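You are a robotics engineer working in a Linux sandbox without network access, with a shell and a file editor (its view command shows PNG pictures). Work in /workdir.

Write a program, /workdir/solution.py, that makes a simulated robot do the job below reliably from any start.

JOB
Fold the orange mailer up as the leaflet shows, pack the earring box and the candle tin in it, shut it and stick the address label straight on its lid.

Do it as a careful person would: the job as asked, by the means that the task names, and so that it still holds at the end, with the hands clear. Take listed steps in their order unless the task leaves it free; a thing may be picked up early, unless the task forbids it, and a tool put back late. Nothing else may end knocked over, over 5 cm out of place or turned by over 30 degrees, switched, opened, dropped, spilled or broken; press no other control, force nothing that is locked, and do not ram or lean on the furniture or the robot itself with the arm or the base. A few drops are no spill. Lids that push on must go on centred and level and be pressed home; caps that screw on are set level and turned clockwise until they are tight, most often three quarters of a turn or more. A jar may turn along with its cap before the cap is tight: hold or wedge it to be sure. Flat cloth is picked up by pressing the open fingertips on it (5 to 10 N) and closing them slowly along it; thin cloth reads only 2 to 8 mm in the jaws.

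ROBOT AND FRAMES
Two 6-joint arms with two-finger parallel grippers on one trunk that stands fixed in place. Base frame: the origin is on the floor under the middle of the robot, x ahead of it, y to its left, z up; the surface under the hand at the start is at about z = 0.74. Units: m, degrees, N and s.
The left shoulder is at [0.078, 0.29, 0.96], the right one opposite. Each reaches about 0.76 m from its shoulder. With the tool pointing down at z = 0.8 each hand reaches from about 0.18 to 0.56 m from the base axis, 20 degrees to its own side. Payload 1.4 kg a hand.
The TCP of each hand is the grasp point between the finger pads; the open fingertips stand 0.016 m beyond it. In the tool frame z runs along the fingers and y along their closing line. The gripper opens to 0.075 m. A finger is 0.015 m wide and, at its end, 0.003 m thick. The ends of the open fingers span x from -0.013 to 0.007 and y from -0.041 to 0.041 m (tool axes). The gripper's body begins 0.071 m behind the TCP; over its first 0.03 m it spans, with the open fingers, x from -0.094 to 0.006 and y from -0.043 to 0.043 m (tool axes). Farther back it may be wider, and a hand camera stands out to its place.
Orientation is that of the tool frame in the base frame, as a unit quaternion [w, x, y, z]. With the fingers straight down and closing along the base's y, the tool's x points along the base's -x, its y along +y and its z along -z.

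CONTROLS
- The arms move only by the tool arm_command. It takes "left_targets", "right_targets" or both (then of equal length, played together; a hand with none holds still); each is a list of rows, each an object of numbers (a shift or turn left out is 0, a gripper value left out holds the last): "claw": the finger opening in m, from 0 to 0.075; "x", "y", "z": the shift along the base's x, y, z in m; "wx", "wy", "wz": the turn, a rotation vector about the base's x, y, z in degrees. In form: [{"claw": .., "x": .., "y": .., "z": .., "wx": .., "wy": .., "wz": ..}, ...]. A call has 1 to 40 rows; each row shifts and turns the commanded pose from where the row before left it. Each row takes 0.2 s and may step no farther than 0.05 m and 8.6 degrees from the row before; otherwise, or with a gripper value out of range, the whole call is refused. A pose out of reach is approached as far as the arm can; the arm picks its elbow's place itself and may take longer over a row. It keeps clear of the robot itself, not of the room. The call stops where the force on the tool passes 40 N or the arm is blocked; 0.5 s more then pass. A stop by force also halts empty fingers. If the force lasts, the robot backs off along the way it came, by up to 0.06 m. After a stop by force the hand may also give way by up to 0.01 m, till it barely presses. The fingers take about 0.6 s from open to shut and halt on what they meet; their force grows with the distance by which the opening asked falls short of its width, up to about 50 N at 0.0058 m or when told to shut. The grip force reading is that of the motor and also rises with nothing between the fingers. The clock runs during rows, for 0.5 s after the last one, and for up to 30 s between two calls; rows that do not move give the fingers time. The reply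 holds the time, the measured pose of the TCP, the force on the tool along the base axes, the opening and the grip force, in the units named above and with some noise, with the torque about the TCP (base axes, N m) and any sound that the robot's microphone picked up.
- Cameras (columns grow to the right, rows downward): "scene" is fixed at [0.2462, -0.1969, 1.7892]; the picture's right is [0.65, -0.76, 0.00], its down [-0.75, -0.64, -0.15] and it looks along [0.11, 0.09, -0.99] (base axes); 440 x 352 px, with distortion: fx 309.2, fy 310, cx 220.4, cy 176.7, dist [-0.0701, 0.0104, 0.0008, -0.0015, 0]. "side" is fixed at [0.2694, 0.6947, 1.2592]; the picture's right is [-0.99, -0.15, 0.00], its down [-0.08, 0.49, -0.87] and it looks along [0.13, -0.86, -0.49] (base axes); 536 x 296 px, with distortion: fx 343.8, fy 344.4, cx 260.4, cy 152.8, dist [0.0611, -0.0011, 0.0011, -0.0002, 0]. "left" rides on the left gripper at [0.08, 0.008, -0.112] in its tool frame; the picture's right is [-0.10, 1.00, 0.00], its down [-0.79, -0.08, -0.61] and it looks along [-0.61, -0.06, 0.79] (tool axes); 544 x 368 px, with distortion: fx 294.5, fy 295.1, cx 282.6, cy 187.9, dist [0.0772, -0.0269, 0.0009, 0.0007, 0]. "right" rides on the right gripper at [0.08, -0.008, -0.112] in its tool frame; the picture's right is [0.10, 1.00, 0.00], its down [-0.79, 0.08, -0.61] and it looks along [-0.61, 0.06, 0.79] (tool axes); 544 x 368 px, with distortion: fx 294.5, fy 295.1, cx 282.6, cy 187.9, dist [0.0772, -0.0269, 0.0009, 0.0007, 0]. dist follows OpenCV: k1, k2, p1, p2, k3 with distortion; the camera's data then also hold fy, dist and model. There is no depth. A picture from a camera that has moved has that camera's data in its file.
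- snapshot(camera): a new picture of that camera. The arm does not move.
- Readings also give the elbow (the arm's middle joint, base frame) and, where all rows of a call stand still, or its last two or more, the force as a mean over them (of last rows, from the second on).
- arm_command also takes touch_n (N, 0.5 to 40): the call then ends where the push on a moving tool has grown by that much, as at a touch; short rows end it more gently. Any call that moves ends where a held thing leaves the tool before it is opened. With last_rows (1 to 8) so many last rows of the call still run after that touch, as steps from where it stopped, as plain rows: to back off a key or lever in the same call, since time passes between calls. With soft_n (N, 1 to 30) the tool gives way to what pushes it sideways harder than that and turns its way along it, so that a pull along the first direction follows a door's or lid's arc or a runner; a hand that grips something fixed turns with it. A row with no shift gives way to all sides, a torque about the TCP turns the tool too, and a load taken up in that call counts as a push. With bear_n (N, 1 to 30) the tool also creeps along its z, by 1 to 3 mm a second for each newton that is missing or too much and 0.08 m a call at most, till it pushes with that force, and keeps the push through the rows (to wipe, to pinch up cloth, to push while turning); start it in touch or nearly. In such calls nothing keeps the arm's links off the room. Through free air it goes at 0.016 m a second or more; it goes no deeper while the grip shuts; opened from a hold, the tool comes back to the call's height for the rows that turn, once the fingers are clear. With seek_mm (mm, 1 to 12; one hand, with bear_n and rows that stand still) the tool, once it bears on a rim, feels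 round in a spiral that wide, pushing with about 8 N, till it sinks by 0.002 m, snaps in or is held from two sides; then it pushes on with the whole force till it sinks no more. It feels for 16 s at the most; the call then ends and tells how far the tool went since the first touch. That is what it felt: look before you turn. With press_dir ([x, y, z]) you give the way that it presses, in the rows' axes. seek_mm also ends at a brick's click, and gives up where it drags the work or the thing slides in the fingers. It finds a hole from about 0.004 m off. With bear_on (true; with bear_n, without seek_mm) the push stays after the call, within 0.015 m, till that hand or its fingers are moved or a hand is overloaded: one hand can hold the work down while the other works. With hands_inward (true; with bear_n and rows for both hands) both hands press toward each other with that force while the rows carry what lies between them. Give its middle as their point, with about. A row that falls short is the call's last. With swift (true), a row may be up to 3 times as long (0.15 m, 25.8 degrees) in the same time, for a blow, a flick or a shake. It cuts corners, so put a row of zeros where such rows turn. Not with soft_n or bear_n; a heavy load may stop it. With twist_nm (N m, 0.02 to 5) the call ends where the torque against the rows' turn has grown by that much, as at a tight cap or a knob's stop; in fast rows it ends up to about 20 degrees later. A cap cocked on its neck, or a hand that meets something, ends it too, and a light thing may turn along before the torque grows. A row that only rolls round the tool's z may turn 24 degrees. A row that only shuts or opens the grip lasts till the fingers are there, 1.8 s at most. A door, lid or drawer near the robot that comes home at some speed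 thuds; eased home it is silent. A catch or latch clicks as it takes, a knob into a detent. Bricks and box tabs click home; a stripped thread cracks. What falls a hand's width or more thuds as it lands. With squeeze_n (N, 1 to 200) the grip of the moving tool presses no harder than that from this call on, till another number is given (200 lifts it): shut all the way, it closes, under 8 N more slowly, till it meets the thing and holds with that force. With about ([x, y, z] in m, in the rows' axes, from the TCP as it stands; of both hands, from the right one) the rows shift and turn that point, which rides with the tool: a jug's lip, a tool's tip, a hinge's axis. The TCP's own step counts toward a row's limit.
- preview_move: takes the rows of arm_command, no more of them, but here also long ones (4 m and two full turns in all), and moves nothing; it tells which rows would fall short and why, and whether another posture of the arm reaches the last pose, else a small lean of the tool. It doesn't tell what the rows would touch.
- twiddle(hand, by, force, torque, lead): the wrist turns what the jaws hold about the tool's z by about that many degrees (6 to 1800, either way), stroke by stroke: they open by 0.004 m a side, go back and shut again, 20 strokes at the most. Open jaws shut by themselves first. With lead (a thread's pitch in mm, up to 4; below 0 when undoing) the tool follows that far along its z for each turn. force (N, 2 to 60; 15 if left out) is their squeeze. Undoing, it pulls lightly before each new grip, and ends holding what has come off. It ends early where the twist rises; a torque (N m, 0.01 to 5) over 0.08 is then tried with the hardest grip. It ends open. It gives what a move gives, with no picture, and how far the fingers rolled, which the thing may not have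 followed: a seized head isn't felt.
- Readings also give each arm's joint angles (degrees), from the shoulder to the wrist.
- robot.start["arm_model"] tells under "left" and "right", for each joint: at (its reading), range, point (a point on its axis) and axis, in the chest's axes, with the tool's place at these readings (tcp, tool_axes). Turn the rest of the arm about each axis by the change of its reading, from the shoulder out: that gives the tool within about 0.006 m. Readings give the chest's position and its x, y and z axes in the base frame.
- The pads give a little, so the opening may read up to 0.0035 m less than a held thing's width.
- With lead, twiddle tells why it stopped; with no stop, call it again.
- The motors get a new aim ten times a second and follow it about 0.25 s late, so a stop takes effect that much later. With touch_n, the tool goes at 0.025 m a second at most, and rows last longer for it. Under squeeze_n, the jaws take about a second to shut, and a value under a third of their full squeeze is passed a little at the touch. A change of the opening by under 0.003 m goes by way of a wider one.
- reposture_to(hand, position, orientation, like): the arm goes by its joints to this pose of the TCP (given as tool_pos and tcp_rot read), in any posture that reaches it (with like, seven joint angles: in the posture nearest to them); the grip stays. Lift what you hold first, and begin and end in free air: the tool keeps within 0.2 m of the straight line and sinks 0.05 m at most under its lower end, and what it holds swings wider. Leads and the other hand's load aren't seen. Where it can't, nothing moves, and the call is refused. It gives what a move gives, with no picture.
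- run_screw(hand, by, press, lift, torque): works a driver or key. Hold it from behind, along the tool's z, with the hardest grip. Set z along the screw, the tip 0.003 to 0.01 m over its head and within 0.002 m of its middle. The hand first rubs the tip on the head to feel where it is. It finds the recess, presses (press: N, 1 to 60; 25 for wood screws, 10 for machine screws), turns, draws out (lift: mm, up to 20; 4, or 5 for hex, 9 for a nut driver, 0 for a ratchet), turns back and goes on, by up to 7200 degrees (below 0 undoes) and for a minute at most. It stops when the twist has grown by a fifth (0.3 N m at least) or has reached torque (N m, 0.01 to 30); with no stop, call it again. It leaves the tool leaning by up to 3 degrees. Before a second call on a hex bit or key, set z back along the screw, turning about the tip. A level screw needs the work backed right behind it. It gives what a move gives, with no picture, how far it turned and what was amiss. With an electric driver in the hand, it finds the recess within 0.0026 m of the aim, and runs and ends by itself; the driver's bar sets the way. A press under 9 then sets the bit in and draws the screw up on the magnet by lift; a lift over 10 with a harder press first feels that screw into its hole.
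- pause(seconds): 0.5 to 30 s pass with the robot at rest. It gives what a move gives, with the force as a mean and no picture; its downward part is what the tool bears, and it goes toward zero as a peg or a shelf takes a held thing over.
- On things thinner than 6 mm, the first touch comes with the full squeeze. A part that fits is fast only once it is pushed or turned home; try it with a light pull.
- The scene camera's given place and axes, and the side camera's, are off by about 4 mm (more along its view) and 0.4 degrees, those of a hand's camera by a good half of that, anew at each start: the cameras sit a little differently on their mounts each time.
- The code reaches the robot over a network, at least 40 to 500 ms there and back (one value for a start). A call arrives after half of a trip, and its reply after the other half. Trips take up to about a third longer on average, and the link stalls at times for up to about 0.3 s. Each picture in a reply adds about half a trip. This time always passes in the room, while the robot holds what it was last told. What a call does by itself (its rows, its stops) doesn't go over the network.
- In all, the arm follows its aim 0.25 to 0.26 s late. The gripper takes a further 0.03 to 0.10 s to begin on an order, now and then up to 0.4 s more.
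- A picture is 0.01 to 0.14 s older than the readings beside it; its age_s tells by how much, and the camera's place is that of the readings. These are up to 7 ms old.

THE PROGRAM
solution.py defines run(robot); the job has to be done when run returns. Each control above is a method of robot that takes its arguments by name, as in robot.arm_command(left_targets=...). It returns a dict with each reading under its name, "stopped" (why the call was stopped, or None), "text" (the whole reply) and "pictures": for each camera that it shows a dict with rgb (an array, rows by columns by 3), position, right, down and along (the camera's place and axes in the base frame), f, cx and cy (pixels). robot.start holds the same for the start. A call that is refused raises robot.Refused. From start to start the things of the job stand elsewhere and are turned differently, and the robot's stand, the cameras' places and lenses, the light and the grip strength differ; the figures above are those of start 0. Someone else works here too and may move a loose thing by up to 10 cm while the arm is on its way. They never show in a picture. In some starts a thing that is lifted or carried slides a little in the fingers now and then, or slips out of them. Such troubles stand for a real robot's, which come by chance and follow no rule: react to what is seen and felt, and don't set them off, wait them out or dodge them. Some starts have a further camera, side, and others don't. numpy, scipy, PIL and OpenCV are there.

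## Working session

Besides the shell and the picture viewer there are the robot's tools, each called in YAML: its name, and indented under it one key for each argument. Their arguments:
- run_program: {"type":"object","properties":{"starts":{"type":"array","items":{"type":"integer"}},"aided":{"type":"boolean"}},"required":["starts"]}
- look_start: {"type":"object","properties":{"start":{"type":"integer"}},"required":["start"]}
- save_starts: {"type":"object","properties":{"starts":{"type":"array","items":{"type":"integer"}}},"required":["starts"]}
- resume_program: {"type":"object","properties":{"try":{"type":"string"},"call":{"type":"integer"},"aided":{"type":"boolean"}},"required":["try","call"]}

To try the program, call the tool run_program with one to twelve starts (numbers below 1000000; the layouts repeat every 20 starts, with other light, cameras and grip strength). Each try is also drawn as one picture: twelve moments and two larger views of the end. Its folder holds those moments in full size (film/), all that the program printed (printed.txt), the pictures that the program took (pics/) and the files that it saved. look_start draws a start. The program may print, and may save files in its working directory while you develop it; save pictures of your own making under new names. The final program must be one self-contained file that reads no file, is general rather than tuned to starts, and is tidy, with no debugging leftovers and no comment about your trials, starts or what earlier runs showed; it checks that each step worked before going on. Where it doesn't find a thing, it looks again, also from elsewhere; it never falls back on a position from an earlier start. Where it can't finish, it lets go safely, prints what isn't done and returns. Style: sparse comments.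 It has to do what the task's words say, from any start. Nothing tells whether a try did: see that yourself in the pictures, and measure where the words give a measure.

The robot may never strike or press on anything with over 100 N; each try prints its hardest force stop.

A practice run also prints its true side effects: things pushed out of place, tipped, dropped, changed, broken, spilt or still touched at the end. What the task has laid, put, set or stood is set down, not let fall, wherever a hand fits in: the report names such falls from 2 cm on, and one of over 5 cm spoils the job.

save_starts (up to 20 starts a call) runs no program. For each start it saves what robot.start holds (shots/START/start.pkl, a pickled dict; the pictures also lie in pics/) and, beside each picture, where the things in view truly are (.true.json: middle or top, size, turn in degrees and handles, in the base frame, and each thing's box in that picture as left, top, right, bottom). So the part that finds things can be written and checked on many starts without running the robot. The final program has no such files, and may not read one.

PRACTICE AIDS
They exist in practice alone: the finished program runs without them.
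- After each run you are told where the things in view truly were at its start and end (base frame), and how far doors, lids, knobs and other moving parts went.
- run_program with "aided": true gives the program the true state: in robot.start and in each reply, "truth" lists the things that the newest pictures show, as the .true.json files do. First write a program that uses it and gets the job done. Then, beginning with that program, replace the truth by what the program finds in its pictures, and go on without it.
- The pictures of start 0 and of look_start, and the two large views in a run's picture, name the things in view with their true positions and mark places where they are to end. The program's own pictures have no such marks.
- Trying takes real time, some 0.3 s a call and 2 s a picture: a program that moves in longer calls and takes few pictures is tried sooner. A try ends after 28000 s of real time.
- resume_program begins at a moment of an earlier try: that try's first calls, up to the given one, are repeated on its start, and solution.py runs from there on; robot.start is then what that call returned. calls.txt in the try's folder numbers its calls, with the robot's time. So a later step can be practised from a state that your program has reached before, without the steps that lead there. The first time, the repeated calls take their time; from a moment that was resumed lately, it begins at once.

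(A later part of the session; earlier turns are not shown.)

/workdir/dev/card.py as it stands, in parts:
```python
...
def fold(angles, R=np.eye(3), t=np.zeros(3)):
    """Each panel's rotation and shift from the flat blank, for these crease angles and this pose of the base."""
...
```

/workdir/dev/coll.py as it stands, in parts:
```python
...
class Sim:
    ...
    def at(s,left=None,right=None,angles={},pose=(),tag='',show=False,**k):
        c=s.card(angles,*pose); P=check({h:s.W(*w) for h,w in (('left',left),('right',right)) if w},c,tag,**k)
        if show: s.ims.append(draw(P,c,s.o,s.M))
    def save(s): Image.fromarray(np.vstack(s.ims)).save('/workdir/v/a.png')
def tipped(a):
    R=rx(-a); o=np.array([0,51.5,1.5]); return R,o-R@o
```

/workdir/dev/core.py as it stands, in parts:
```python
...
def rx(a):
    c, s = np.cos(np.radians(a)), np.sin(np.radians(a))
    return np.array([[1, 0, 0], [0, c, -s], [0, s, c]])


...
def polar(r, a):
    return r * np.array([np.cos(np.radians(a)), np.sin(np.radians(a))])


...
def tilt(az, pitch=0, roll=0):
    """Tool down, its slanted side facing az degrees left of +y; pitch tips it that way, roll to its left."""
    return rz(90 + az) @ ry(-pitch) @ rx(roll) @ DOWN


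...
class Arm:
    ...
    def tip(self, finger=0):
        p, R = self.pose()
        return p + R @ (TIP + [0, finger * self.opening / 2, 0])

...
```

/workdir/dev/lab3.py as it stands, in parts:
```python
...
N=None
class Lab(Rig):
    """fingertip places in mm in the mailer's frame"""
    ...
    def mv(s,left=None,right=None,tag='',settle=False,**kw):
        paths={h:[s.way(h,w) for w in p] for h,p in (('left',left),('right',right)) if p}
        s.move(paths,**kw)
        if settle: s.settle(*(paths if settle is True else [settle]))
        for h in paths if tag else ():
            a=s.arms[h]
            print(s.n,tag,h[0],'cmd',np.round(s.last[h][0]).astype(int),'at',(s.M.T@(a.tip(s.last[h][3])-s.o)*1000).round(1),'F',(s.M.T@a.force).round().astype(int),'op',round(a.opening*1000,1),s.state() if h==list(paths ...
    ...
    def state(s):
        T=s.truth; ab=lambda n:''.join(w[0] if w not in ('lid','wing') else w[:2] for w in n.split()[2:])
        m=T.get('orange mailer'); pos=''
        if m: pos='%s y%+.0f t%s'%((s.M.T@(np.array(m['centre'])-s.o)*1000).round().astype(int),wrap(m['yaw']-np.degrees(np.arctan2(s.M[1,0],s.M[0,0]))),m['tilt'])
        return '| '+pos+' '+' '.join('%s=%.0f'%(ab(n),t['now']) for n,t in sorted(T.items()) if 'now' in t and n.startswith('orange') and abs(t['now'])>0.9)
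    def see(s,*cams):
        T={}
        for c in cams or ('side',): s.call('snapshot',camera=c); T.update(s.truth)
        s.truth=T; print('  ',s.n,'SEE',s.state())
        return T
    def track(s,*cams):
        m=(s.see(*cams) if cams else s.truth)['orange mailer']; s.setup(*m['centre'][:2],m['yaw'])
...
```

```bash
cd /workdir; cat dev/lab3.py; cat dev/card.py; cat dev/coll.py; cat dev/d1.py; cat solution.py; cat dev/m.py
```

```text
from core import *
import pickle,glob
np.set_printoptions(suppress=True,linewidth=200)
OFF17={'left':np.array([0.66,-1.55,2.4,-2.63,0.72,1.49]),'right':np.array([-0.94,0.66,0.12,0.72,-0.99,-2.21])}
N=None
class Lab(Rig):
    """fingertip places in mm in the mailer's frame"""
    def __init__(s,robot,run=None,n=0):
        Rig.__init__(s,robot); s.n=n; s.log=[]; s.states={}; s.last={}; s.truth={}
        if run:
            s.states={k:v for k,v in pickle.load(open(glob.glob('/workdir/runs/%s_*/states.pkl'%run)[0],'rb')).items() if k<=n}
            s.__dict__.update(pickle.loads(s.states[n]))
    def keep(s): s.states[s.n]=pickle.dumps({k:v for k,v in s.__dict__.items() if k not in('robot','log','states','n')})
    def call(s,control,**a):
        if control!='arm_command': s.keep()
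        r=Rig.call(s,control,**a); s.n+=1
        if 'truth' in r: s.truth={t['name']:t for t in r['truth']}
        s.log.append((control,r,{h:a.q.copy() for h,a in s.arms.items()},{h:a.opening for h,a in s.arms.items()}))
        notes=[l for l in r['text'].split('\n') if not l.startswith(('t:','left_','right_','chest','truth','stops so far','stopped')) and 'joints allow' not in l]
        if control!='snapshot' and (r['stopped'] or notes): print('  !',s.n,r['stopped'],notes)
        return r
    def move(s,*a,**k): s.keep(); return Rig.move(s,*a,**k)
    def save(s): s.keep(); pickle.dump(s.log,open('log.pkl','wb')); pickle.dump(s.states,open('states.pkl','wb'))
    def setup(s,cx,cy,yaw,off=None):
        s.o=np.array([cx,cy,TABLE]); s.M=rz(yaw)
        if off:
            for h in HANDS: s.arms[h].offset=off[h]
    def way(s,h,w):
        """w=(xyz, R, claw, finger, force, speed); R, claw, finger, speed are sticky"""
        w=list(w)+[None]*6; l=s.last.get(h,[None,None,40,0,None,150])
        for k in (0,1,2,3,5):
            if w[k] is None: w[k]=l[k]
        s.last[h]=w[:6]
        W=Way(s.o+s.M@(np.array(w[0],float)/1000),s.M@w[1],w[2]/1000,w[3],s.M@np.array((0,0,0) if w[4] is None else w[4],float),w[5]/1000)
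        q,room=solve(W.p,W.R,SIDE[h])
        if room<2: print('  REACH',h,np.round(w[0]),q.round(),round(room,1))
        return W
    def mv(s,left=None,right=None,tag='',settle=False,**kw):
        paths={h:[s.way(h,w) for w in p] for h,p in (('left',left),('right',right)) if p}
        s.move(paths,**kw)
        if settle: s.settle(*(paths if settle is True else [settle]))
        for h in paths if tag else ():
            a=s.arms[h]
            print(s.n,tag,h[0],'cmd',np.round(s.last[h][0]).astype(int),'at',(s.M.T@(a.tip(s.last[h][3])-s.o)*1000).round(1),'F',(s.M.T@a.force).round().astype(int),'op',round(a.opening*1000,1),s.state() if h==list(paths)[-1] else '')
    def ang(s,n): return s.truth.get('orange mailer '+n,{}).get('now',np.nan)
    def state(s):
        T=s.truth; ab=lambda n:''.join(w[0] if w not in ('lid','wing') else w[:2] for w in n.split()[2:])
        m=T.get('orange mailer'); pos=''
        if m: pos='%s y%+.0f t%s'%((s.M.T@(np.array(m['centre'])-s.o)*1000).round().astype(int),wrap(m['yaw']-np.degrees(np.arctan2(s.M[1,0],s.M[0,0]))),m['tilt'])
        return '| '+pos+' '+' '.join('%s=%.0f'%(ab(n),t['now']) for n,t in sorted(T.items()) if 'now' in t and n.startswith('orange') and abs(t['now'])>0.9)
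    def see(s,*cams):
        T={}
        for c in cams or ('side',): s.call('snapshot',camera=c); T.update(s.truth)
        s.truth=T; print('  ',s.n,'SEE',s.state())
        return T
    def track(s,*cams):
        m=(s.see(*cams) if cams else s.truth)['orange mailer']; s.setup(*m['centre'][:2],m['yaw'])
    def pause(s,t): s.call('pause',seconds=t)
from core import *

# ---------------------------------------------------------------- the mailer (mm; x right, y toward the lid)

CARD = 3.0


def _both(half):
    return half + [(-x, y) for x, y in half[::-1]]


def _panels():
    """name: (parent, a point of its crease, the crease's axis, outline in the flat blank)"""
    ear = [(79.8, 55), (124.5, 55), (127, 57.5), (127, 91), (103, 105), (79.8, 107)]
    panels = {
        'base': (None, (0, 0), (0, 0), _both([(83.2, -51.5), (83.2, 51.5)])),
        'front': ('base', (0, -51.5), (-1, 0),
                  _both([(2, -98.7), (7.5, -101.5), (11, -109.5), (79.8, -109.5), (79.8, -51.5)])),
        'back': ('base', (0, 51.5), (1, 0), _both([(79.8, 51.5), (79.8, 109.3)])),
        'lid': ('back', (0, 109.3), (1, 0), _both([(72, 109.3), (72, 209)])),
        'flap': ('lid', (0, 209), (1, 0), _both([(67, 209), (67, 243), (65.5, 250), (61, 256.5), (54, 260), (48, 261)])),
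    }
    for s, end in ((1, '+'), (-1, '-')):
        for name, parent, x, outline in (
                ('outer', 'base', 83.2, [(83.2, -53), (141.2, -53), (141.2, 53), (83.2, 53)]),
                ('top', 'outer' + end, 141.2, [(141.2, -48.7), (148, -48.7), (148, 48.7), (141.2, 48.7)]),
                ('inner', 'top' + end, 148, [(148, -48.5), (204.5, -46), (204.5, -11), (207, -9), (207, 9), (204.5, 11),
                                             (204.5, 46), (148, 48.5)]),
                ('front ear', 'front', 79.8, [(x, -y) for x, y in ear[::-1]]),
                ('back ear', 'back', 79.8, ear),
                ('wing', 'lid', 72, [(72, 111), (80, 112.5), (88, 116), (97, 122.5), (105, 131), (113, 142), (121, 154),
                                     (121, 185), (72, 201.5)])):
            panels[name + end] = parent, (s * x, 0), (0, -s), [(s * x, y) for x, y in outline[::s]]
    return {n: (p, np.r_[o, CARD / 2], np.r_[a, 0.0], np.c_[np.array(v), np.full(len(v), CARD / 2)])
            for n, (p, o, a, v) in panels.items()}


PANELS = _panels()


def fold(angles, R=np.eye(3), t=np.zeros(3)):
    """Each panel's rotation and shift from the flat blank, for these crease angles and this pose of the base."""
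    frames = {'base': (R, t)}
    for name, (parent, origin, axis, _) in PANELS.items():
        if parent:
            Rp, tp = frames[parent]
            Rc = Rp @ turn(axis * angles.get(name, 0.0))
            frames[name] = Rc, tp + (Rp - Rc) @ origin
    return frames
"""Dev collision checks and drawings; everything in mm."""
from card import *
from scipy.spatial import ConvexHull
from PIL import Image
def prism(pts): 
    pts=np.array(pts,float); return pts
def cyl(a,b,r,n=10):
    a,b=np.array(a,float),np.array(b,float); d=(b-a)/np.linalg.norm(b-a); u=np.cross(d,[0.3,0.5,0.81]); u/=np.linalg.norm(u); v=np.cross(d,u)
    return np.array([e+r*(np.cos(t)*u+np.sin(t)*v) for e in (a,b) for t in np.arange(n)*2*np.pi/n])
def box(x,y,z): return np.array([(a,b,c) for a in x for b in y for c in z],float)
FP=[(16,-7,5,2.5),(0,-18,6,5),(-22,-40,6,11),(-39,-60,6,18),(-53,-94,6,24),(-66,-94,6,25)]
def hand(o,sg):
    P={}
    for s in (1,-1):
        for k,(a,b) in enumerate(zip(FP,FP[1:])):
            P['f%+d%s'%(s,'t' if k==0 else str(k))]=np.array([(x,s*(o/2+y),z) for z,x0,x1,t in (a,b) for x in (x0,x1) for y in (0,t)],float)
    P['plate']=box((-94,6),(-43,43),(-88,-65)); P['cyl']=cyl((-44,0,-85),(-44,0,-190),31)
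    P['cam']=box((76,104),(sg*8-14,sg*8+14),(-137,-109)); P['stick']=cyl((-15,0,-120),(80,sg*8,-123),6)
    return P
def arm(p,R,o,sg):
    """convex parts in the base frame (mm)"""
    q,room=solve(p,R,sg); _,_,J,A=chain(q,sg); J=J*1000
    P={n:v@R.T+p*1000 for n,v in hand(o*1000,sg).items()}
    P['j5']=cyl(J[4]-A[4]*sg*35,J[4]+A[4]*sg*90,32); P['j4']=cyl(J[3]-A[3]*40,J[3]+A[3]*40,35); P['wr']=cyl(J[3],J[4]+A[4]*sg*45,30)
    P['fore']=cyl(J[2],J[3],36); P['up']=cyl(J[1],J[2],36)
    return P,q,room
def dense(v,step=7):
    h=ConvexHull(v,qhull_options='QJ'); out=[]
    for t in h.simplices:
        a,b,c=v[t]; n=int(max(np.linalg.norm(a-b),np.linalg.norm(a-c),np.linalg.norm(b-c))/step)+1
        u,w=np.mgrid[0:n+1,0:n+1].reshape(2,-1)/n; k=u+w<=1.0001; out.append(a+u[k,None]*(b-a)+w[k,None]*(c-a))
    return np.vstack(out)
def gjk(A,B):
    """distance between convex hulls by Gilbert iterations; negative = rough overlap"""
    v=A.mean(0)-B.mean(0); best=-1e9
    for _ in range(40):
        n=np.linalg.norm(v)
        if n<1e-3: break
        w=A[(A@v).argmin()]-B[(B@v).argmax()]; best=max(best,w@v/n)
        if n-best<0.5: break
        d=w-v; v=v+np.clip(-(v@d)/(d@d+1e-12),0,1)*d
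    return best
def sheets(angles,R,t):
    F=fold(angles,R,t); return {n:np.vstack([(PANELS[n][3]+[0,0,z])@F[n][0].T+F[n][1] for z in (-1.5,1.5)]) for n in PANELS}
def near(A,B,lim,skip=()):
    out=[]
    for a,va in A.items():
        ca=va.mean(0); ra=np.linalg.norm(va-ca,axis=1).max()
        for b,vb in B.items():
            if any(a.startswith(x) and b.startswith(y) for x,y in skip): continue
            cb=vb.mean(0)
            if np.linalg.norm(ca-cb)-ra-np.linalg.norm(vb-cb,axis=1).max()>lim: continue
            d=gjk(va,vb)
            if d<lim: out.append((round(d),a,b))
    return sorted(out)
SLAB={'slab':box((-150,135),(-450,450),(850,895))}
def check(ways,card=None,tag='',lim=10,extra=None):
    """ways: hand -> Way; card: sheets. Prints what is close."""
    parts={};msg=[]
    for h,w in ways.items():
        parts[h],q,room=arm(w.p,w.R,w.claw,SIDE[h]); P=parts[h]
        if room<15: msg.append('%s room %.0f q=%s'%(h[0],room,q.round()))
        low=min((v[:,2].min()-740,n) for n,v in P.items() if not n.endswith('t') and n[0]!='f' or n=='fore')
        if low[0]<20: msg.append('%s %s z=%.0f'%(h[0],low[1],low[0]))
        for o in (card,SLAB,extra):
            if o:
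                hit=near({n:v for n,v in P.items() if not(n[0]=='f' and n.endswith('t')) and not (o is SLAB and n=='up')},o,lim if o is not card else lim/2)
                if hit: msg.append('%s %s'%(h[0],hit[:3]))
    if len(parts)==2:
        hit=near(parts['left'],parts['right'],lim+15)
        if hit: msg.append('arms %s'%hit[:2])
    if msg: print(tag,'; '.join(msg))
    return parts
def draw(parts,card,o,M,views=((90,0),(0,0),(0,90)),sc=0.9,size=380):
    ims=[]
    for az,el in views:
        V=(M@rz(az)@rx(90-el)).T; im=np.full((size,size,3),255,np.uint8); items=[]
        for col,P in [((90,130,220),parts.get('left',{})),((110,190,110),parts.get('right',{})),((240,140,60),card or {}),((200,200,200),SLAB)]:
            for v in P.values():
                u=(v-o*1000)@V.T; items.append((u[:,2].mean(),col,cv2.convexHull(np.c_[size/2+sc*u[:,0],size*(0.85 if el<60 else 0.55)-sc*u[:,1]].astype(np.int32))))
        for _,col,hull in sorted(items,key=lambda x:x[0]):
            ov=im.copy(); cv2.fillPoly(ov,[hull],col); im=cv2.addWeighted(ov,0.6,im,0.4,0); cv2.polylines(im,[hull],True,(0,0,0),1)
        ims.append(im)
    return np.hstack(ims)
class Sim:
    def __init__(s,cx,cy,yaw): s.o=np.array([cx,cy,TABLE]); s.M=rz(yaw); s.ims=[]
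    def W(s,p,R,claw=2,finger=0): return Way(s.o+s.M@np.array(p,float)/1000,s.M@R,claw/1000,finger)
    def card(s,angles,R=np.eye(3),t=np.zeros(3)): return sheets(angles,s.M@R,s.o*1000+s.M@t)
    def at(s,left=None,right=None,angles={},pose=(),tag='',show=False,**k):
        c=s.card(angles,*pose); P=check({h:s.W(*w) for h,w in (('left',left),('right',right)) if w},c,tag,**k)
        if show: s.ims.append(draw(P,c,s.o,s.M))
    def save(s): Image.fromarray(np.vstack(s.ims)).save('/workdir/v/a.png')
def tipped(a):
    R=rx(-a); o=np.array([0,51.5,1.5]); return R,o-R@o
from coll import *
S=Sim(0.367,-0.044,-27)
for a in (0,30,60,90,105,120):
    y,z=polar(np.interp(a,(50,100),(158,142)),a+2*(a>0))
    S.at(left=((-10,100,3),tilt(-110,10,-45)),right=((25,51.5-y,z),tilt(-90,0,np.interp(a,(50,120),(8,45))),np.interp(a,(50,100),(50,25)),-1),angles={'back':a,'front':6*(a>0)},pose=tipped(a),tag=a,show=a in(60,120))
S.save()
import sys; sys.path.insert(0,'/workdir/dev')
from lab3 import *
def run(robot):
    L=Lab(robot,'015',6)
    try:
        L.track('side','right'); a=L.arms['right']
        A=tilt(-110,15,-35)
        def rd():
            p=L.M.T@(a.tip(-1)-L.o)*1000; f=L.M.T@a.force
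            return '(%.1f %.1f|%.1f %.1f|%.1f %.1f)'%(*p[1:],*f[1:],L.ang('front wall'),L.ang('back wall'))
        for roll,F in ((8,8),(5,10),(14,8)):
            B=tilt(-90,0,roll)
            L.mv(left=[((-40,-20,15),A,2,0,N,150)],right=[((45,-120,30),B,60,-1,N,150),((45,-120,10),)])
            L.mv(left=[((-40,-20,3),N,N,N,N,30),(N,N,N,N,(0,0,-20),60)],right=[((45,-120,-3),N,N,N,N,30),(N,N,N,N,(0,0,-2))])
            L.mv(right=[((45,-108,-3),N,N,N,(0,0,-2),40),(N,N,N,N,(0,F,-2),80)],hold=2); out=[rd()]
            for z in range(-1,22,2):
                L.mv(right=[((45,-108,z),N,N,N,(0,F,0),30)],hold=2); out.append(rd())
                if (L.M.T@(a.tip(-1)-L.o))[1]>-0.098: break
            L.mv(right=[(N,N,N,N,N,150),((45,-125,25),)],left=[((-40,-20,3),),((-40,-20,15),)])
            print(roll,F,*out,'rest',L.state()); L.track()
        B=tilt(-90,0,8)
        L.mv(left=[((-10,85,15),A,2,0,N,150)],right=[((25,-120,30),B,50,-1,N,150),((25,-120,10),)])
        L.mv(left=[((-10,85,3),N,N,N,N,30),(N,N,N,N,(0,0,-20),60)],right=[((25,-120,-3),N,N,N,N,30),(N,N,N,N,(0,0,-2))])
        L.mv(right=[((25,-108,-3),N,N,N,(0,0,-2),40),(N,N,N,N,(0,7,-2),80)],hold=2); print(rd())
        for an in (3,6,10,15,20,30,40,50,60):
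            y,z=polar(158,an); fy,fz=polar(7,-an)
            L.mv(right=[((25,51.5-y,z),N,N,N,(0,fy,fz),50)],hold=2); print(an,rd(),L.truth['orange mailer']['tilt'])
            if an>5 and L.ang('back wall')<2: break
        L.see('right','side')
    finally: L.save()
#!/usr/bin/env python3
"""m.py RUN cam[,cam] [scale] [cols] [first] [last] [crop x0,y0,x1,y1]: montage of a run's pictures into v/a.png"""
import sys,os; from tools import *
run=sorted(glob.glob('/workdir/runs/%s*'%sys.argv[1]))[-1] if sys.argv[1]!='-' else sorted(glob.glob('/workdir/runs/*'),key=os.path.getmtime)[-1]
cams=sys.argv[2].split(','); A=sys.argv[3:]+[None]*6
fs=sorted(f for c in cams for f in glob.glob(f'{run}/pics/*_{c}.png') if not f.endswith(f'000_{c}.png'))
fs=fs[int(A[2]) if A[2] else None:int(A[3]) if A[3] and A[3]!='e' else None]
ims=[]
for f in fs:
    im=np.array(Image.open(f).convert('RGB'))
    if 'left' in f or 'right' in f: im=im[::-1,::-1]
    elif A[4]: x0,y0,x1,y1=map(int,A[4].split(',')); im=im[y0:y1,x0:x1]
    sc=float(A[0] or 1); im=cv2.resize(np.ascontiguousarray(im),None,fx=sc,fy=sc,interpolation=cv2.INTER_CUBIC if sc>1 else cv2.INTER_AREA)
    cv2.putText(im,os.path.basename(f)[:-4],(4,14),0,0.5,(0,255,0),1); ims.append(im)
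montage(ims,int(A[1] or 3),'/workdir/v/a.png'); print(run,len(ims))
```

View /workdir/start0/pics/000_side.png

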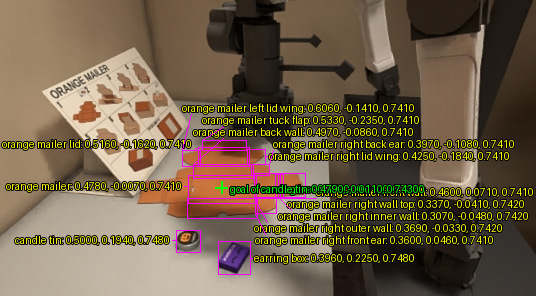

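```bash
cd /workdir; ls v; ls runs; ls runs/020*/ runs/020*/pics; cat runs/020*/printed.txt | tail -15; cd dev; python m.py 020 side,right 1.3 2 -2
```

```text
a.png
b.png
s0_left.png
s0_right.png
s0_scene.png
s0_side.png
scenes0.png
scenes1.png
tops.png
002_start2
003_start17
004_start17
005_start17
006_start17
007_start17
008_start17
009_start17
010_start17
011_start17
012_start17
012_start3
013_start17
014_start17
015_start17
016_start17
017_start17
018_start17
019_start17
020_start17
runs/020_start17/:
calls.txt
film
film.png
log.pkl
pics
printed.txt
solution.py
states.pkl

runs/020_start17/pics:
011_side.json
011_side.png
012_right.json
012_right.png
059_right.json
059_right.png
060_side.json
060_side.png
   8 SEE | [-18  16   2] y-27 t0 
8 8 (-110.3 -3.5|-7.7 1.0|0.1 0.0) (-109.6 -1.8|-6.3 -2.3|1.0 0.0) (-109.6 1.2|-5.8 -2.2|3.8 0.0) (-109.3 2.2|-6.4 -3.0|5.0 0.0) (-109.0 3.6|-6.4 -3.0|5.9 0.0) (-70.8 18.5|-0.7 -1.4|0.4 0.0) rest | [0 0 2] y+1 t0 
5 10 (-108.8 -3.1|-8.9 0.7|0.7 0.0) (-106.9 -0.8|-5.6 -2.0|2.0 0.1) (-105.9 1.4|-6.3 -2.5|3.5 0.1) (-105.3 3.1|-7.2 -2.6|5.0 0.1) (-104.9 5.2|-6.6 -3.1|6.9 0.1) (-61.5 20.1|-0.8 -1.0|0.4 0.1) rest | [0 1 2] y+2 t0 
14 8 (-109.4 -2.4|-7.1 0.9|0.2 0.0) (-108.6 -0.4|-4.9 -2.3|1.3 0.0) (-74.0 15.2|-0.8 -0.9|0.9 0.0) rest | [0 1 2] y+0 t0 
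(-109.6 -3.3|-7.4 0.4|0.8 -0.0)
3 (-108.6 9.4|-5.0 -1.9|0.9 4.3) 4
6 (-108.1 16.7|-6.5 -1.9|1.9 6.4) 6
10 (-106.5 27.3|-5.4 -1.7|3.3 9.5) 10
15 (-104.2 38.6|-4.8 -1.9|4.7 13.0) 13
20 (-100.3 51.3|-4.4 -1.6|5.7 17.3) 18
30 (-89.7 75.4|-4.6 -1.3|5.8 26.6) 27
40 (-75.1 96.8|-6.1 0.6|5.8 36.1) 37
50 (-59.1 112.9|-6.5 1.0|5.7 44.3) 45
60 (-39.5 126.9|-5.7 1.5|5.5 53.5) 54
   46 SEE | [-1 22 44] y+0 t54 bw=54 fw=6
/workdir/runs/020_start17 2
```

View /workdir/v/a.png

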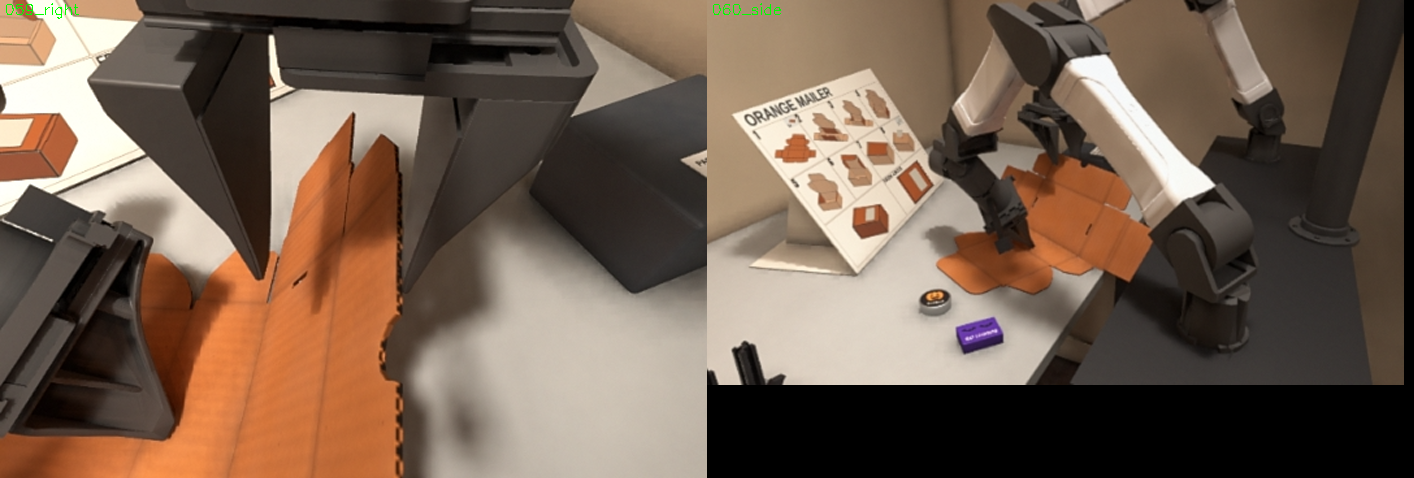

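```bash
cd /workdir/dev; cat > d2.py <<'E'
from coll import *
def on(panel,ang,pose,pt,R):
    Rp,tp=fold(ang,*pose)[panel]; return Rp@np.array(pt,float)+tp,Rp@R
S=Sim(0.367,-0.044,-27)
G=tilt(-90,0,90)
for hx,lx in ((-30,35),(20,35),(-10,-45)):
  print(hx,lx)
  for a in (82,100,110,118):
    ang={'back':a}
    S.at(left=((hx,100,3),tilt(-90,0,-48)),right=on('front',ang,tipped(a),(lx,-66,1.5),G),angles=ang,pose=tipped(a),tag=a,show=a==118 and hx==-30)
for a,f in ((50,0),(25,55),(0,100),(0,118)):
    ang={'back':90,'front':f}
    S.at(right=on('front',ang,tipped(a),(35,-66,1.5),G),angles=ang,pose=tipped(a),tag=(a,f),show=f in(0,118))
S.save()
E
python d2.py
```

```text
-30 35
82 r [(-6, 'f+12', 'front'), (-6, 'f-12', 'front'), (-1, 'f+11', 'front')]
100 r room -23 q=[ 36.  74.  14. 101.  94.  64.]; r [(-6, 'f+12', 'front'), (-6, 'f-12', 'front'), (-1, 'f+11', 'front')]
110 r room -74 q=[ 39.  77.  14. 108.  98.  67.]; r [(-6, 'f+12', 'front'), (-6, 'f-12', 'front'), (-1, 'f+11', 'front')]; arms [(24, 'j4', 'j5')]
118 r room -113 q=[ 40.  80.  14. 113. 100.  70.]; r [(-6, 'f+12', 'front'), (-6, 'f-12', 'front'), (-1, 'f+11', 'front')]; arms [(3, 'j4', 'plate'), (5, 'fore', 'cam')]
20 35
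82 r [(-6, 'f+12', 'front'), (-6, 'f-12', 'front'), (-1, 'f+11', 'front')]
100 r room -23 q=[ 36.  74.  14. 101.  94.  64.]; r [(-6, 'f+12', 'front'), (-6, 'f-12', 'front'), (-1, 'f+11', 'front')]
110 r room -74 q=[ 39.  77.  14. 108.  98.  67.]; r [(-6, 'f+12', 'front'), (-6, 'f-12', 'front'), (-1, 'f+11', 'front')]; arms [(19, 'j4', 'j5'), (25, 'j4', 'plate')]
118 r room -113 q=[ 40.  80.  14. 113. 100.  70.]; r [(-6, 'f+12', 'front'), (-6, 'f-12', 'front'), (-1, 'f+11', 'front')]; arms [(-12, 'j4', 'cyl'), (-5, 'fore', 'cam')]
-10 -45
82 r [(-10, 'f+12', 'front'), (-10, 'f-12', 'front'), (-2, 'f+11', 'front')]
100 r room -6 q=[45. 65. 31. 94. 93. 72.]; r [(-10, 'f+12', 'front'), (-10, 'f-12', 'front'), (-2, 'f+11', 'front')]; arms [(10, 'fore', 'j5')]
110 r room -48 q=[ 46.  76.  14. 109.  96.  74.]; r [(-10, 'f+12', 'front'), (-10, 'f-12', 'front'), (-2, 'f+11', 'front')]; arms [(-14, 'fore', 'j5'), (14, 'j4', 'j5')]
118 r room -89 q=[ 47.  79.  14. 114.  97.  76.]; r [(-10, 'f+12', 'front'), (-10, 'f-12', 'front'), (-2, 'f+11', 'front')]; arms [(-25, 'fore', 'cyl'), (-13, 'fore', 'j5')]
(50, 0) r [(-6, 'f+12', 'front'), (-6, 'f-12', 'front'), (-1, 'f+11', 'front')]
(25, 55) r [(-6, 'f+12', 'front'), (-6, 'f-12', 'front'), (-1, 'f+11', 'front')]
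(0, 100) r [(-6, 'f+12', 'front'), (-6, 'f-12', 'front'), (-1, 'f+11', 'front')]
(0, 118) r room 6 q=[ 33.  67.  55.  82. 104.  63.]; r [(-23, 'j5', 'flap'), (-23, 'j5', 'lid'), (-20, 'cyl', 'flap')]
```

```bash
cd /workdir/dev; cat >> lab3.py <<'E'
from card import *
def on(panel,ang,pose,pt,R):
    Rp,tp=fold(ang,*pose)[panel]; return Rp@np.array(pt,float)+tp,Rp@R
def tipped(a):
    R=rx(-a); o=np.array([0,51.5,1.5]); return R,o-R@o
FLAT=(np.eye(3),np.zeros(3))
E
cat > d2.py <<'E'
from coll import *
S=Sim(0.367,-0.044,-27)
for hx,lx in ((-20,30),):
  for a in (0,40,70,90,100,110,120):
    y,z=polar(np.interp(a,(50,85),(158,138)),a)
    S.at(left=((hx,98,3),tilt(-90,0,-48)),right=((lx,51.5-y,z),tilt(-90,0,np.interp(a,(70,120),(8,28))),45,-1),angles={'back':a-2*(a>0),'front':5*(a>0)},pose=tipped(a-2*(a>0)),tag=a)
E
python d2.py; cat > ../solution.py <<'E'
import sys; sys.path.insert(0,'/workdir/dev')
from lab3 import *
def run(robot):
    L=Lab(robot,'015',6)
    try:
        L.track('side','right'); a=L.arms['right']
        A=tilt(-90,0,-48); X=30
        def arc(an,F=2.7,along=None,v=70):
            y,z=polar(np.interp(an,(50,85),(158,138)),an); f=polar(np.interp(an,(0,40,70),(7,6,0)) if along is None else along,-an)+polar(F*min(1,an/15),90-an)
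            return ((X,51.5-y,z),tilt(-90,0,np.interp(an,(70,120),(8,28))),45,-1,(0,*f),v)
        B=tilt(-90,0,8)
        L.mv(left=[((-20,98,40),A,2,0,N,150),((-20,98,12),)],right=[((X,-120,30),B,45,-1,N,150),((X,-120,10),)])
        L.mv(left=[((-20,98,3),N,N,N,N,30),(N,N,N,N,(0,0,-20),60)],right=[((X,-120,-3),N,N,N,N,30),(N,N,N,N,(0,0,-2))],tag='down')
        L.mv(right=[((X,-108,-3),N,N,N,(0,0,-2),40),(N,N,N,N,(0,7,-2),80)],hold=1,tag='edge')
        L.mv(right=[arc(k,v=50) for k in (3,6,10,15,20,30)],tag=30)
        L.mv(right=[arc(k) for k in (40,50,60,70,80,90)],tag=90)
        for top in (100,110,120):
            L.mv(right=[arc(k) for k in range(top-20,top+1,10)],tag=top)
            L.mv(right=[arc(k,0,0,100) for k in range(top-10,top-45,-10)],tag='rest')
        L.see('right','side','left')
        L.mv(left=[((-20,98,3),N,N,N,N,100),((-20,140,60),N,N,N,N,150),((-20,230,130),tilt(-90,0,-10))],tag='off')
        L.see('right','side','left')
    finally: L.save()
E
```

```text
0 l [(4, 'f+11', 'back')]
40 l [(4, 'f+11', 'back')]
70 l [(4, 'f+11', 'back')]; r [(-2, 'f-11', 'front')]
90 l [(4, 'f+11', 'back')]; r [(1, 'f-11', 'front')]
100 l [(4, 'f+11', 'back')]; r [(4, 'f-11', 'front')]
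110 l [(4, 'f+11', 'back')]
120 l [(4, 'f+11', 'back')]
```

resume_program:
  try: "015_start17"
  call: 6
  aided: true

```text
start 17: the program ran to its end; ended at 47 s after 20 calls; force stops 0; side effects: none; picture: runs/021_start17/film.png
truly, at the start (base frame, m): orange mailer middle [0.376, -0.01, 0.741], turned -97.0 degrees; earring box middle [0.351, 0.301, 0.748], turned -130.0 degrees; orange mailer inside top [0.38, -0.011, 0.743], turned -97.0 degrees; candle tin middle [0.451, 0.268, 0.748], turned -139.0 degrees; address label middle [0.388, -0.325, 0.815], turned -88.0 degrees; orange mailer right front ear middle [0.285, -0.102, 0.741], turned to -0.0 degrees (shut 90.0, open 0.0); orange mailer front wall middle [0.296, 0.0, 0.741], turned to 0.0 degrees (shut 90.0, open 0.0); orange mailer right outer wall middle [0.362, -0.122, 0.741], turned to -0.0 degrees (shut 90.0, open 0.0); orange mailer right wall top middle [0.358, -0.154, 0.741], turned to -0.0 degrees (shut 90.0, open 0.0); orange mailer right inner wall middle [0.354, -0.185, 0.741], turned to -0.0 degrees (shut 90.0, open 0.0); orange mailer left inner wall middle [0.398, 0.165, 0.741], turned to -0.0 degrees (shut 90.0, open 0.0); orange mailer left wall top middle [0.394, 0.134, 0.741], turned to -0.0 degrees (shut 90.0, open 0.0); orange mailer left front ear middle [0.31, 0.101, 0.741], turned to -0.0 degrees (shut 90.0, open 0.0); orange mailer left outer wall middle [0.39, 0.102, 0.741], turned to -0.0 degrees (shut 90.0, open 0.0); orange mailer right back ear middle [0.442, -0.121, 0.741], turned to 0.0 degrees (shut 90.0, open 0.0); orange mailer back wall middle [0.456, -0.02, 0.741], turned to -0.0 degrees (shut 90.0, open 0.0)
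truly, at the end (base frame, m): orange mailer middle [0.367, -0.044, 0.742], turned -27.0 degrees; earring box middle [0.351, 0.301, 0.748], turned -130.0 degrees; orange mailer inside top [0.369, -0.04, 0.743], turned -27.0 degrees; candle tin middle [0.451, 0.268, 0.748], turned -139.0 degrees; address label middle [0.388, -0.325, 0.815], turned -88.0 degrees; orange mailer tuck flap middle [0.472, 0.166, 0.743], turned to 0.2 degrees (shut 90.0, open 0.0); orange mailer lid middle [0.438, 0.099, 0.742], turned to 0.7 degrees (shut 90.0, open 0.0); orange mailer back wall middle [0.403, 0.029, 0.742], turned to -0.0 degrees (shut 90.0, open 0.0); orange mailer left lid wing middle [0.355, 0.141, 0.742], turned to 0.5 degrees (shut 90.0, open 0.0); orange mailer right back ear middle [0.494, -0.019, 0.742], turned to 0.1 degrees (shut 90.0, open 0.0); orange mailer right outer wall middle [0.468, -0.094, 0.742], turned to 0.0 degrees (shut 90.0, open 0.0); orange mailer right lid wing middle [0.522, 0.058, 0.742], turned to 0.2 degrees (shut 90.0, open 0.0); orange mailer right wall top middle [0.497, -0.108, 0.742], turned to -0.1 degrees (shut 90.0, open 0.0); orange mailer front wall middle [0.331, -0.115, 0.742], turned to -0.0 degrees (shut 90.0, open 0.0); orange mailer left back ear middle [0.311, 0.073, 0.742], turned to 0.2 degrees (shut 90.0, open 0.0); orange mailer right front ear middle [0.424, -0.16, 0.742], turned to -0.0 degrees (shut 90.0, open 0.0)
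truly, parts that move: orange mailer right front ear turns from 90 (shut) to 0 (open) degrees: -0 at the start, -0 to -0 on the way, -0 at the end; orange mailer front wall turns from 90 (shut) to 0 (open) degrees: 0 at the start, 0 to 0.1 on the way, -0 at the end; orange mailer right outer wall turns from 90 (shut) to 0 (open) degrees: -0 at the start, -0 to 0.1 on the way, 0 at the end; orange mailer right wall top turns from 90 (shut) to 0 (open) degrees: -0 at the start, -0.1 to -0 on the way, -0.1 at the end; orange mailer right inner wall turns from 90 (shut) to 0 (open) degrees: -0 at the start, -0 to -0 on the way, -0 at the end; orange mailer left inner wall turns from 90 (shut) to 0 (open) degrees: -0 at the start, -0 to -0 on the way, -0 at the end; orange mailer left wall top turns from 90 (shut) to 0 (open) degrees: -0 at the start, -0 to -0 on the way, -0 at the end; orange mailer left front ear turns from 90 (shut) to 0 (open) degrees: -0 at the start, -0 to 0.1 on the way, 0.1 at the end
   8 SEE | [-18  16   2] y-27 t0 
10 down l cmd [-20  98   3] at [-15.9  99.1   3.8] F [-2  0 19] op 0.7 
10 down r cmd [  30 -120   -3] at [  29.  -120.7   -3.9] F [-1  0  3] op 44.6 | [0 0 2] y+0 t0 
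11 edge r cmd [  30 -108   -3] at [  30.3 -109.    -3.4] F [-1 -7 -1] op 45.0 | [0 0 2] y+0 t0 
12 30 r cmd [ 30 -85  79] at [ 40.7 -55.3  86.5] F [ 0  0 -2] op 44.7 | [0 0 2] y+0 t0 
13 90 r cmd [ 30  51 138] at [ 31.9  63.8 142.6] F [0 0 1] op 44.7 | [0 0 2] y+0 t0 
14 100 r cmd [ 30  75 136] at [ 31.6  86.4 140.5] F [-2 -4  0] op 44.7 | [0 0 2] y+0 t0 
15 rest r cmd [ 30 -25 132] at [ 31.1 -23.6 132.2] F [2 4 0] op 44.7 | [0 0 2] y+0 t0 
16 110 r cmd [ 30  99 130] at [ 31.6 105.3 134.5] F [-1 -3  0] op 44.7 | [0 0 2] y+0 t0 
17 rest r cmd [ 30   1 138] at [ 31.5   0.9 138.5] F [2 4 0] op 44.7 | [0 0 2] y+0 t0 
18 120 r cmd [ 30 120 120] at [ 32.6 126.2 122.1] F [1 1 2] op 44.7 | [0 0 2] y+0 t0 
19 rest r cmd [ 30  27 139] at [ 30.5  26.  139. ] F [2 5 1] op 44.7 | [0 0 2] y+0 t0 
   22 SEE | [0 0 2] y+0 t0 
23 off l cmd [-20 230 130] at [-19.  234.1 125.7] F [ 1 -1 -2] op 2.0 | [0 0 2] y+0 t0 
   26 SEE | [0 0 2] y+0 t0
```

```bash
cd /workdir; cat > solution.py <<'E'
import sys; sys.path.insert(0,'/workdir/dev')
from lab3 import *
def run(robot):
    L=Lab(robot,'021',10)
    try:
        a=L.arms['right']; X=30
        L.mv(left=[(N,N,N,N,(0,-3,-26),60)])
        def rd():
            p=L.M.T@(a.tip(-1)-L.o)*1000; f=L.M.T@a.force; b,fr=L.ang('back wall'),L.ang('front wall')
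            e=polar(103,b)+polar(58,b+fr)
            return '(y%.1f z%.1f|F%.0f %.0f|f%.1f b%.1f|d%.1f)'%(*p[1:],*f[1:],fr,b,e[1]-p[2])
        for r0,r1,P,F in ((8,8,2,7),(2,8,8,7),(2,25,8,7),(8,8,2,11),(2,25,8,11),(8,25,8,7),(-3,20,8,9),(5,30,15,9),(8,8,2,7)):
            B=tilt(-90,0,r0)
            def arc(an,v=50):
                y,z=polar(159,an); f=polar(F,-an)+polar(2.5*min(1,an/15),90-an)
                return ((X,51.5-y,z-1),tilt(-90,0,np.interp(an,(0,10),(r0,r1))),50,-1,(0,*f),v)
            L.mv(right=[((X,-120,10),B,50,-1,N,150),((X,-120,-3),N,N,N,N,30),(N,N,N,N,(0,0,-2)),((X,-108,-3),N,N,N,(0,0,-2),40),(N,N,N,N,(0,F,-2),80),(N,N,N,N,(0,F,-P),80)],hold=1); out=[rd()]
            L.mv(right=[arc(2),arc(4)]); out.append(rd())
            L.mv(right=[arc(7),arc(10),arc(14)]); out.append(rd())
            L.mv(right=[((X,-108,40),N,N,N,N,100),((X,-135,35),B)]); 
            print(r0,r1,P,F,*out,'rest f%.1f b%.1f'%(L.ang('front wall'),L.ang('back wall')),L.state()[:18]); L.track()
    finally: L.save()
E
```

```text
(no output)
```

resume_program:
  try: "021_start17"
  call: 10
  aided: true

```text
start 17: the program ran to its end; ended at 98 s after 37 calls; force stops 0; side effects: order box back is still touched; picture: runs/022_start17/film.png
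truly, at the start (base frame, m): orange mailer middle [0.376, -0.01, 0.741], turned -97.0 degrees; earring box middle [0.351, 0.301, 0.748], turned -130.0 degrees; orange mailer inside top [0.38, -0.011, 0.743], turned -97.0 degrees; candle tin middle [0.451, 0.268, 0.748], turned -139.0 degrees; address label middle [0.388, -0.325, 0.815], turned -88.0 degrees; orange mailer right front ear middle [0.285, -0.102, 0.741], turned to -0.0 degrees (shut 90.0, open 0.0); orange mailer front wall middle [0.296, 0.0, 0.741], turned to 0.0 degrees (shut 90.0, open 0.0); orange mailer right outer wall middle [0.362, -0.122, 0.741], turned to -0.0 degrees (shut 90.0, open 0.0); orange mailer right wall top middle [0.358, -0.154, 0.741], turned to -0.0 degrees (shut 90.0, open 0.0); orange mailer right inner wall middle [0.354, -0.185, 0.741], turned to -0.0 degrees (shut 90.0, open 0.0); orange mailer left inner wall middle [0.398, 0.165, 0.741], turned to -0.0 degrees (shut 90.0, open 0.0); orange mailer left wall top middle [0.394, 0.134, 0.741], turned to -0.0 degrees (shut 90.0, open 0.0); orange mailer left front ear middle [0.31, 0.101, 0.741], turned to -0.0 degrees (shut 90.0, open 0.0); orange mailer left outer wall middle [0.39, 0.102, 0.741], turned to -0.0 degrees (shut 90.0, open 0.0); orange mailer right back ear middle [0.442, -0.121, 0.741], turned to 0.0 degrees (shut 90.0, open 0.0); orange mailer back wall middle [0.456, -0.02, 0.741], turned to -0.0 degrees (shut 90.0, open 0.0)
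truly, at the end (base frame, m): orange mailer middle [0.368, -0.044, 0.742], turned -26.0 degrees; earring box middle [0.351, 0.301, 0.748], turned -130.0 degrees; orange mailer inside top [0.37, -0.041, 0.743], turned -26.0 degrees; candle tin middle [0.451, 0.268, 0.748], turned -139.0 degrees; address label middle [0.388, -0.325, 0.815], turned -88.0 degrees; orange mailer back wall middle [0.403, 0.028, 0.741], turned to -0.1 degrees (shut 90.0, open 0.0); orange mailer lid middle [0.438, 0.099, 0.742], turned to 0.9 degrees (shut 90.0, open 0.0); orange mailer front wall middle [0.333, -0.116, 0.742], turned to 0.3 degrees (shut 90.0, open 0.0); orange mailer left lid wing middle [0.354, 0.14, 0.742], turned to 0.5 degrees (shut 90.0, open 0.0); orange mailer left back ear middle [0.311, 0.072, 0.742], turned to 0.3 degrees (shut 90.0, open 0.0); orange mailer right front ear middle [0.425, -0.16, 0.742], turned to -0.0 degrees (shut 90.0, open 0.0); orange mailer right lid wing middle [0.522, 0.058, 0.742], turned to 0.2 degrees (shut 90.0, open 0.0); orange mailer tuck flap middle [0.471, 0.166, 0.743], turned to 0.2 degrees (shut 90.0, open 0.0); orange mailer right back ear middle [0.495, -0.018, 0.742], turned to 0.2 degrees (shut 90.0, open 0.0); orange mailer right outer wall middle [0.469, -0.094, 0.742], turned to -0.0 degrees (shut 90.0, open 0.0); orange mailer left outer wall middle [0.267, 0.005, 0.742], turned to 0.0 degrees (shut 90.0, open 0.0)
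truly, parts that move: orange mailer right front ear turns from 90 (shut) to 0 (open) degrees: -0 at the start, -0 to -0 on the way, -0 at the end; orange mailer front wall turns from 90 (shut) to 0 (open) degrees: 0 at the start, 0 to 5.8 on the way, 0.3 at the end; orange mailer right outer wall turns from 90 (shut) to 0 (open) degrees: -0 at the start, -0 to 0.1 on the way, -0 at the end; orange mailer right wall top turns from 90 (shut) to 0 (open) degrees: -0 at the start, -0 to 0.1 on the way, 0.1 at the end; orange mailer right inner wall turns from 90 (shut) to 0 (open) degrees: -0 at the start, -0 to -0 on the way, -0 at the end; orange mailer left inner wall turns from 90 (shut) to 0 (open) degrees: -0 at the start, -0 to -0 on the way, -0 at the end; orange mailer left wall top turns from 90 (shut) to 0 (open) degrees: -0 at the start, -0 to -0 on the way, 0 at the end; orange mailer left front ear turns from 90 (shut) to 0 (open) degrees: -0 at the start, -0 to 0.1 on the way, 0 at the end
8 8 2 7 (y-109.4 z-3.3|F-6 0|f0.1 b-0.0|d3.4) (y-108.3 z11.8|F-5 -2|f1.1 b4.6|d2.2) (y-103.1 z40.6|F-5 -2|f5.0 b13.0|d0.5) rest f0.1 b0.0 | [0 0 2] y+0 t0 
2 8 8 7 (y-109.4 z-3.0|F-6 7|f0.0 b-0.1|d2.7) (y-108.3 z11.4|F-3 -0|f1.2 b4.1|d1.3) (y-64.7 z48.4|F0 -1|f1.2 b0.0|d-47.2) rest f1.2 b-0.0 | [0 0 2] y+0 t0 f
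2 25 8 7 (y-109.6 z-3.1|F-7 6|f0.0 b-0.1|d2.8) (y-108.5 z11.2|F-4 -0|f1.1 b4.2|d1.7) (y-71.4 z53.6|F-1 -1|f1.0 b-0.0|d-52.6) rest f1.0 b-0.0 | [0 0 2] y+0 t0 f
8 8 2 11 (y-107.9 z-2.9|F-10 0|f1.0 b-0.1|d3.6) (y-107.0 z12.6|F-8 -1|f1.1 b5.0|d2.5) (y-102.0 z40.9|F-7 -1|f5.8 b13.3|d1.8) rest f0.0 b0.0 | [1 0 2] y+1 t0 l
2 25 8 11 (y-109.5 z-2.3|F-10 6|f0.0 b-0.1|d2.0) (y-108.2 z12.7|F-5 0|f1.6 b4.4|d1.2) (y-58.8 z60.7|F-0 -2|f0.9 b-0.1|d-60.1) rest f0.9 b-0.1 | [0 0 2] y+0 t0 l
8 25 8 7 (y-110.3 z-3.9|F-6 7|f-0.0 b-0.1|d3.6) (y-109.2 z12.1|F-2 -1|f1.2 b4.7|d2.3) (y-78.8 z52.5|F-1 -1|f0.4 b-0.0|d-52.1) rest f0.4 b-0.0 | [0 0 2] y+0 t0 
-3 20 8 9 (y-66.2 z-1.0|F-1 4|f0.0 b-0.1|d0.7) (y-58.6 z24.3|F4 -1|f0.0 b-0.1|d-24.6) (y-62.6 z56.7|F-0 -1|f0.0 b-0.1|d-57.0) rest f-0.0 b-0.1 | [0 0 2] y+0 t0 
5 30 15 9 (y-110.3 z-4.5|F-8 12|f-0.0 b-0.1|d4.2) (y-108.8 z12.6|F-4 -1|f1.2 b4.9|d2.4) (y-104.6 z37.2|F-7 -2|f4.7 b11.9|d0.6) rest f0.3 b-0.0 | [0 0 2] y+0 t0 l
8 8 2 7 (y-109.7 z-2.8|F-8 1|f0.2 b-0.1|d2.7) (y-109.0 z12.2|F-5 -2|f1.2 b4.5|d1.7) (y-103.9 z39.6|F-6 -1|f4.8 b12.4|d-0.3) rest f0.3 b-0.1 | [0 0 2] y+0 t0
```

```bash
cd /workdir
cat > solution.py <<'E'
import sys; sys.path.insert(0,'/workdir/dev')
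from lab3 import *
def run(robot):
    L=Lab(robot,'021',10)
    try:
        a=L.arms['right']; X=30; B=tilt(-90,0,8); C=tilt(-90,0,29)
        L.mv(left=[(N,N,N,N,(0,-3,-26),60)])
        def arc(an,r,R,along,F,v):
            y,z=polar(r,an); f=polar(along,-an)+polar(F*min(1,an/15),90-an)
            return ((X,51.5-y,z-1),R,48,-1,(0,*f),v)
        L.mv(right=[((X,-108,-3),B,48,-1,(0,0,-2),40),(N,N,N,N,(0,12,-2),100)],tag='edge')
        L.mv(right=[arc(k,159,B,12,2.5,70) for k in (2,5,10,15,20,30,40,48)],tag=48)
        L.mv(right=[arc(46,159,B,0,0,150),arc(35,185,B,0,0,150),arc(12,185,C,0,0,150)],tag='rest')
        L.mv(right=[arc(15,142,C,0,0,100)]+[arc(k,140,C,np.interp(k,(25,60),(2,0)),2.7,100) for k in range(25,96,10)],tag=95)
        for top in (100,110,120):
            L.mv(right=[arc(k,140,C,0,2.7,100) for k in range(top-10,top+1,10)],tag=top)
            L.mv(right=[arc(k,140,C,0,0,120) for k in range(top-10,top-45,-10)],tag='rest')
        L.see('right','side','left')
        L.mv(left=[((-20,98,3),N,N,N,N,100),((-20,140,60),N,N,N,N,150),((-20,230,130),tilt(-90,0,-10))],tag='off')
        L.see('right','side','left')
    finally: L.save()
E
```

```text
(no output)
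```

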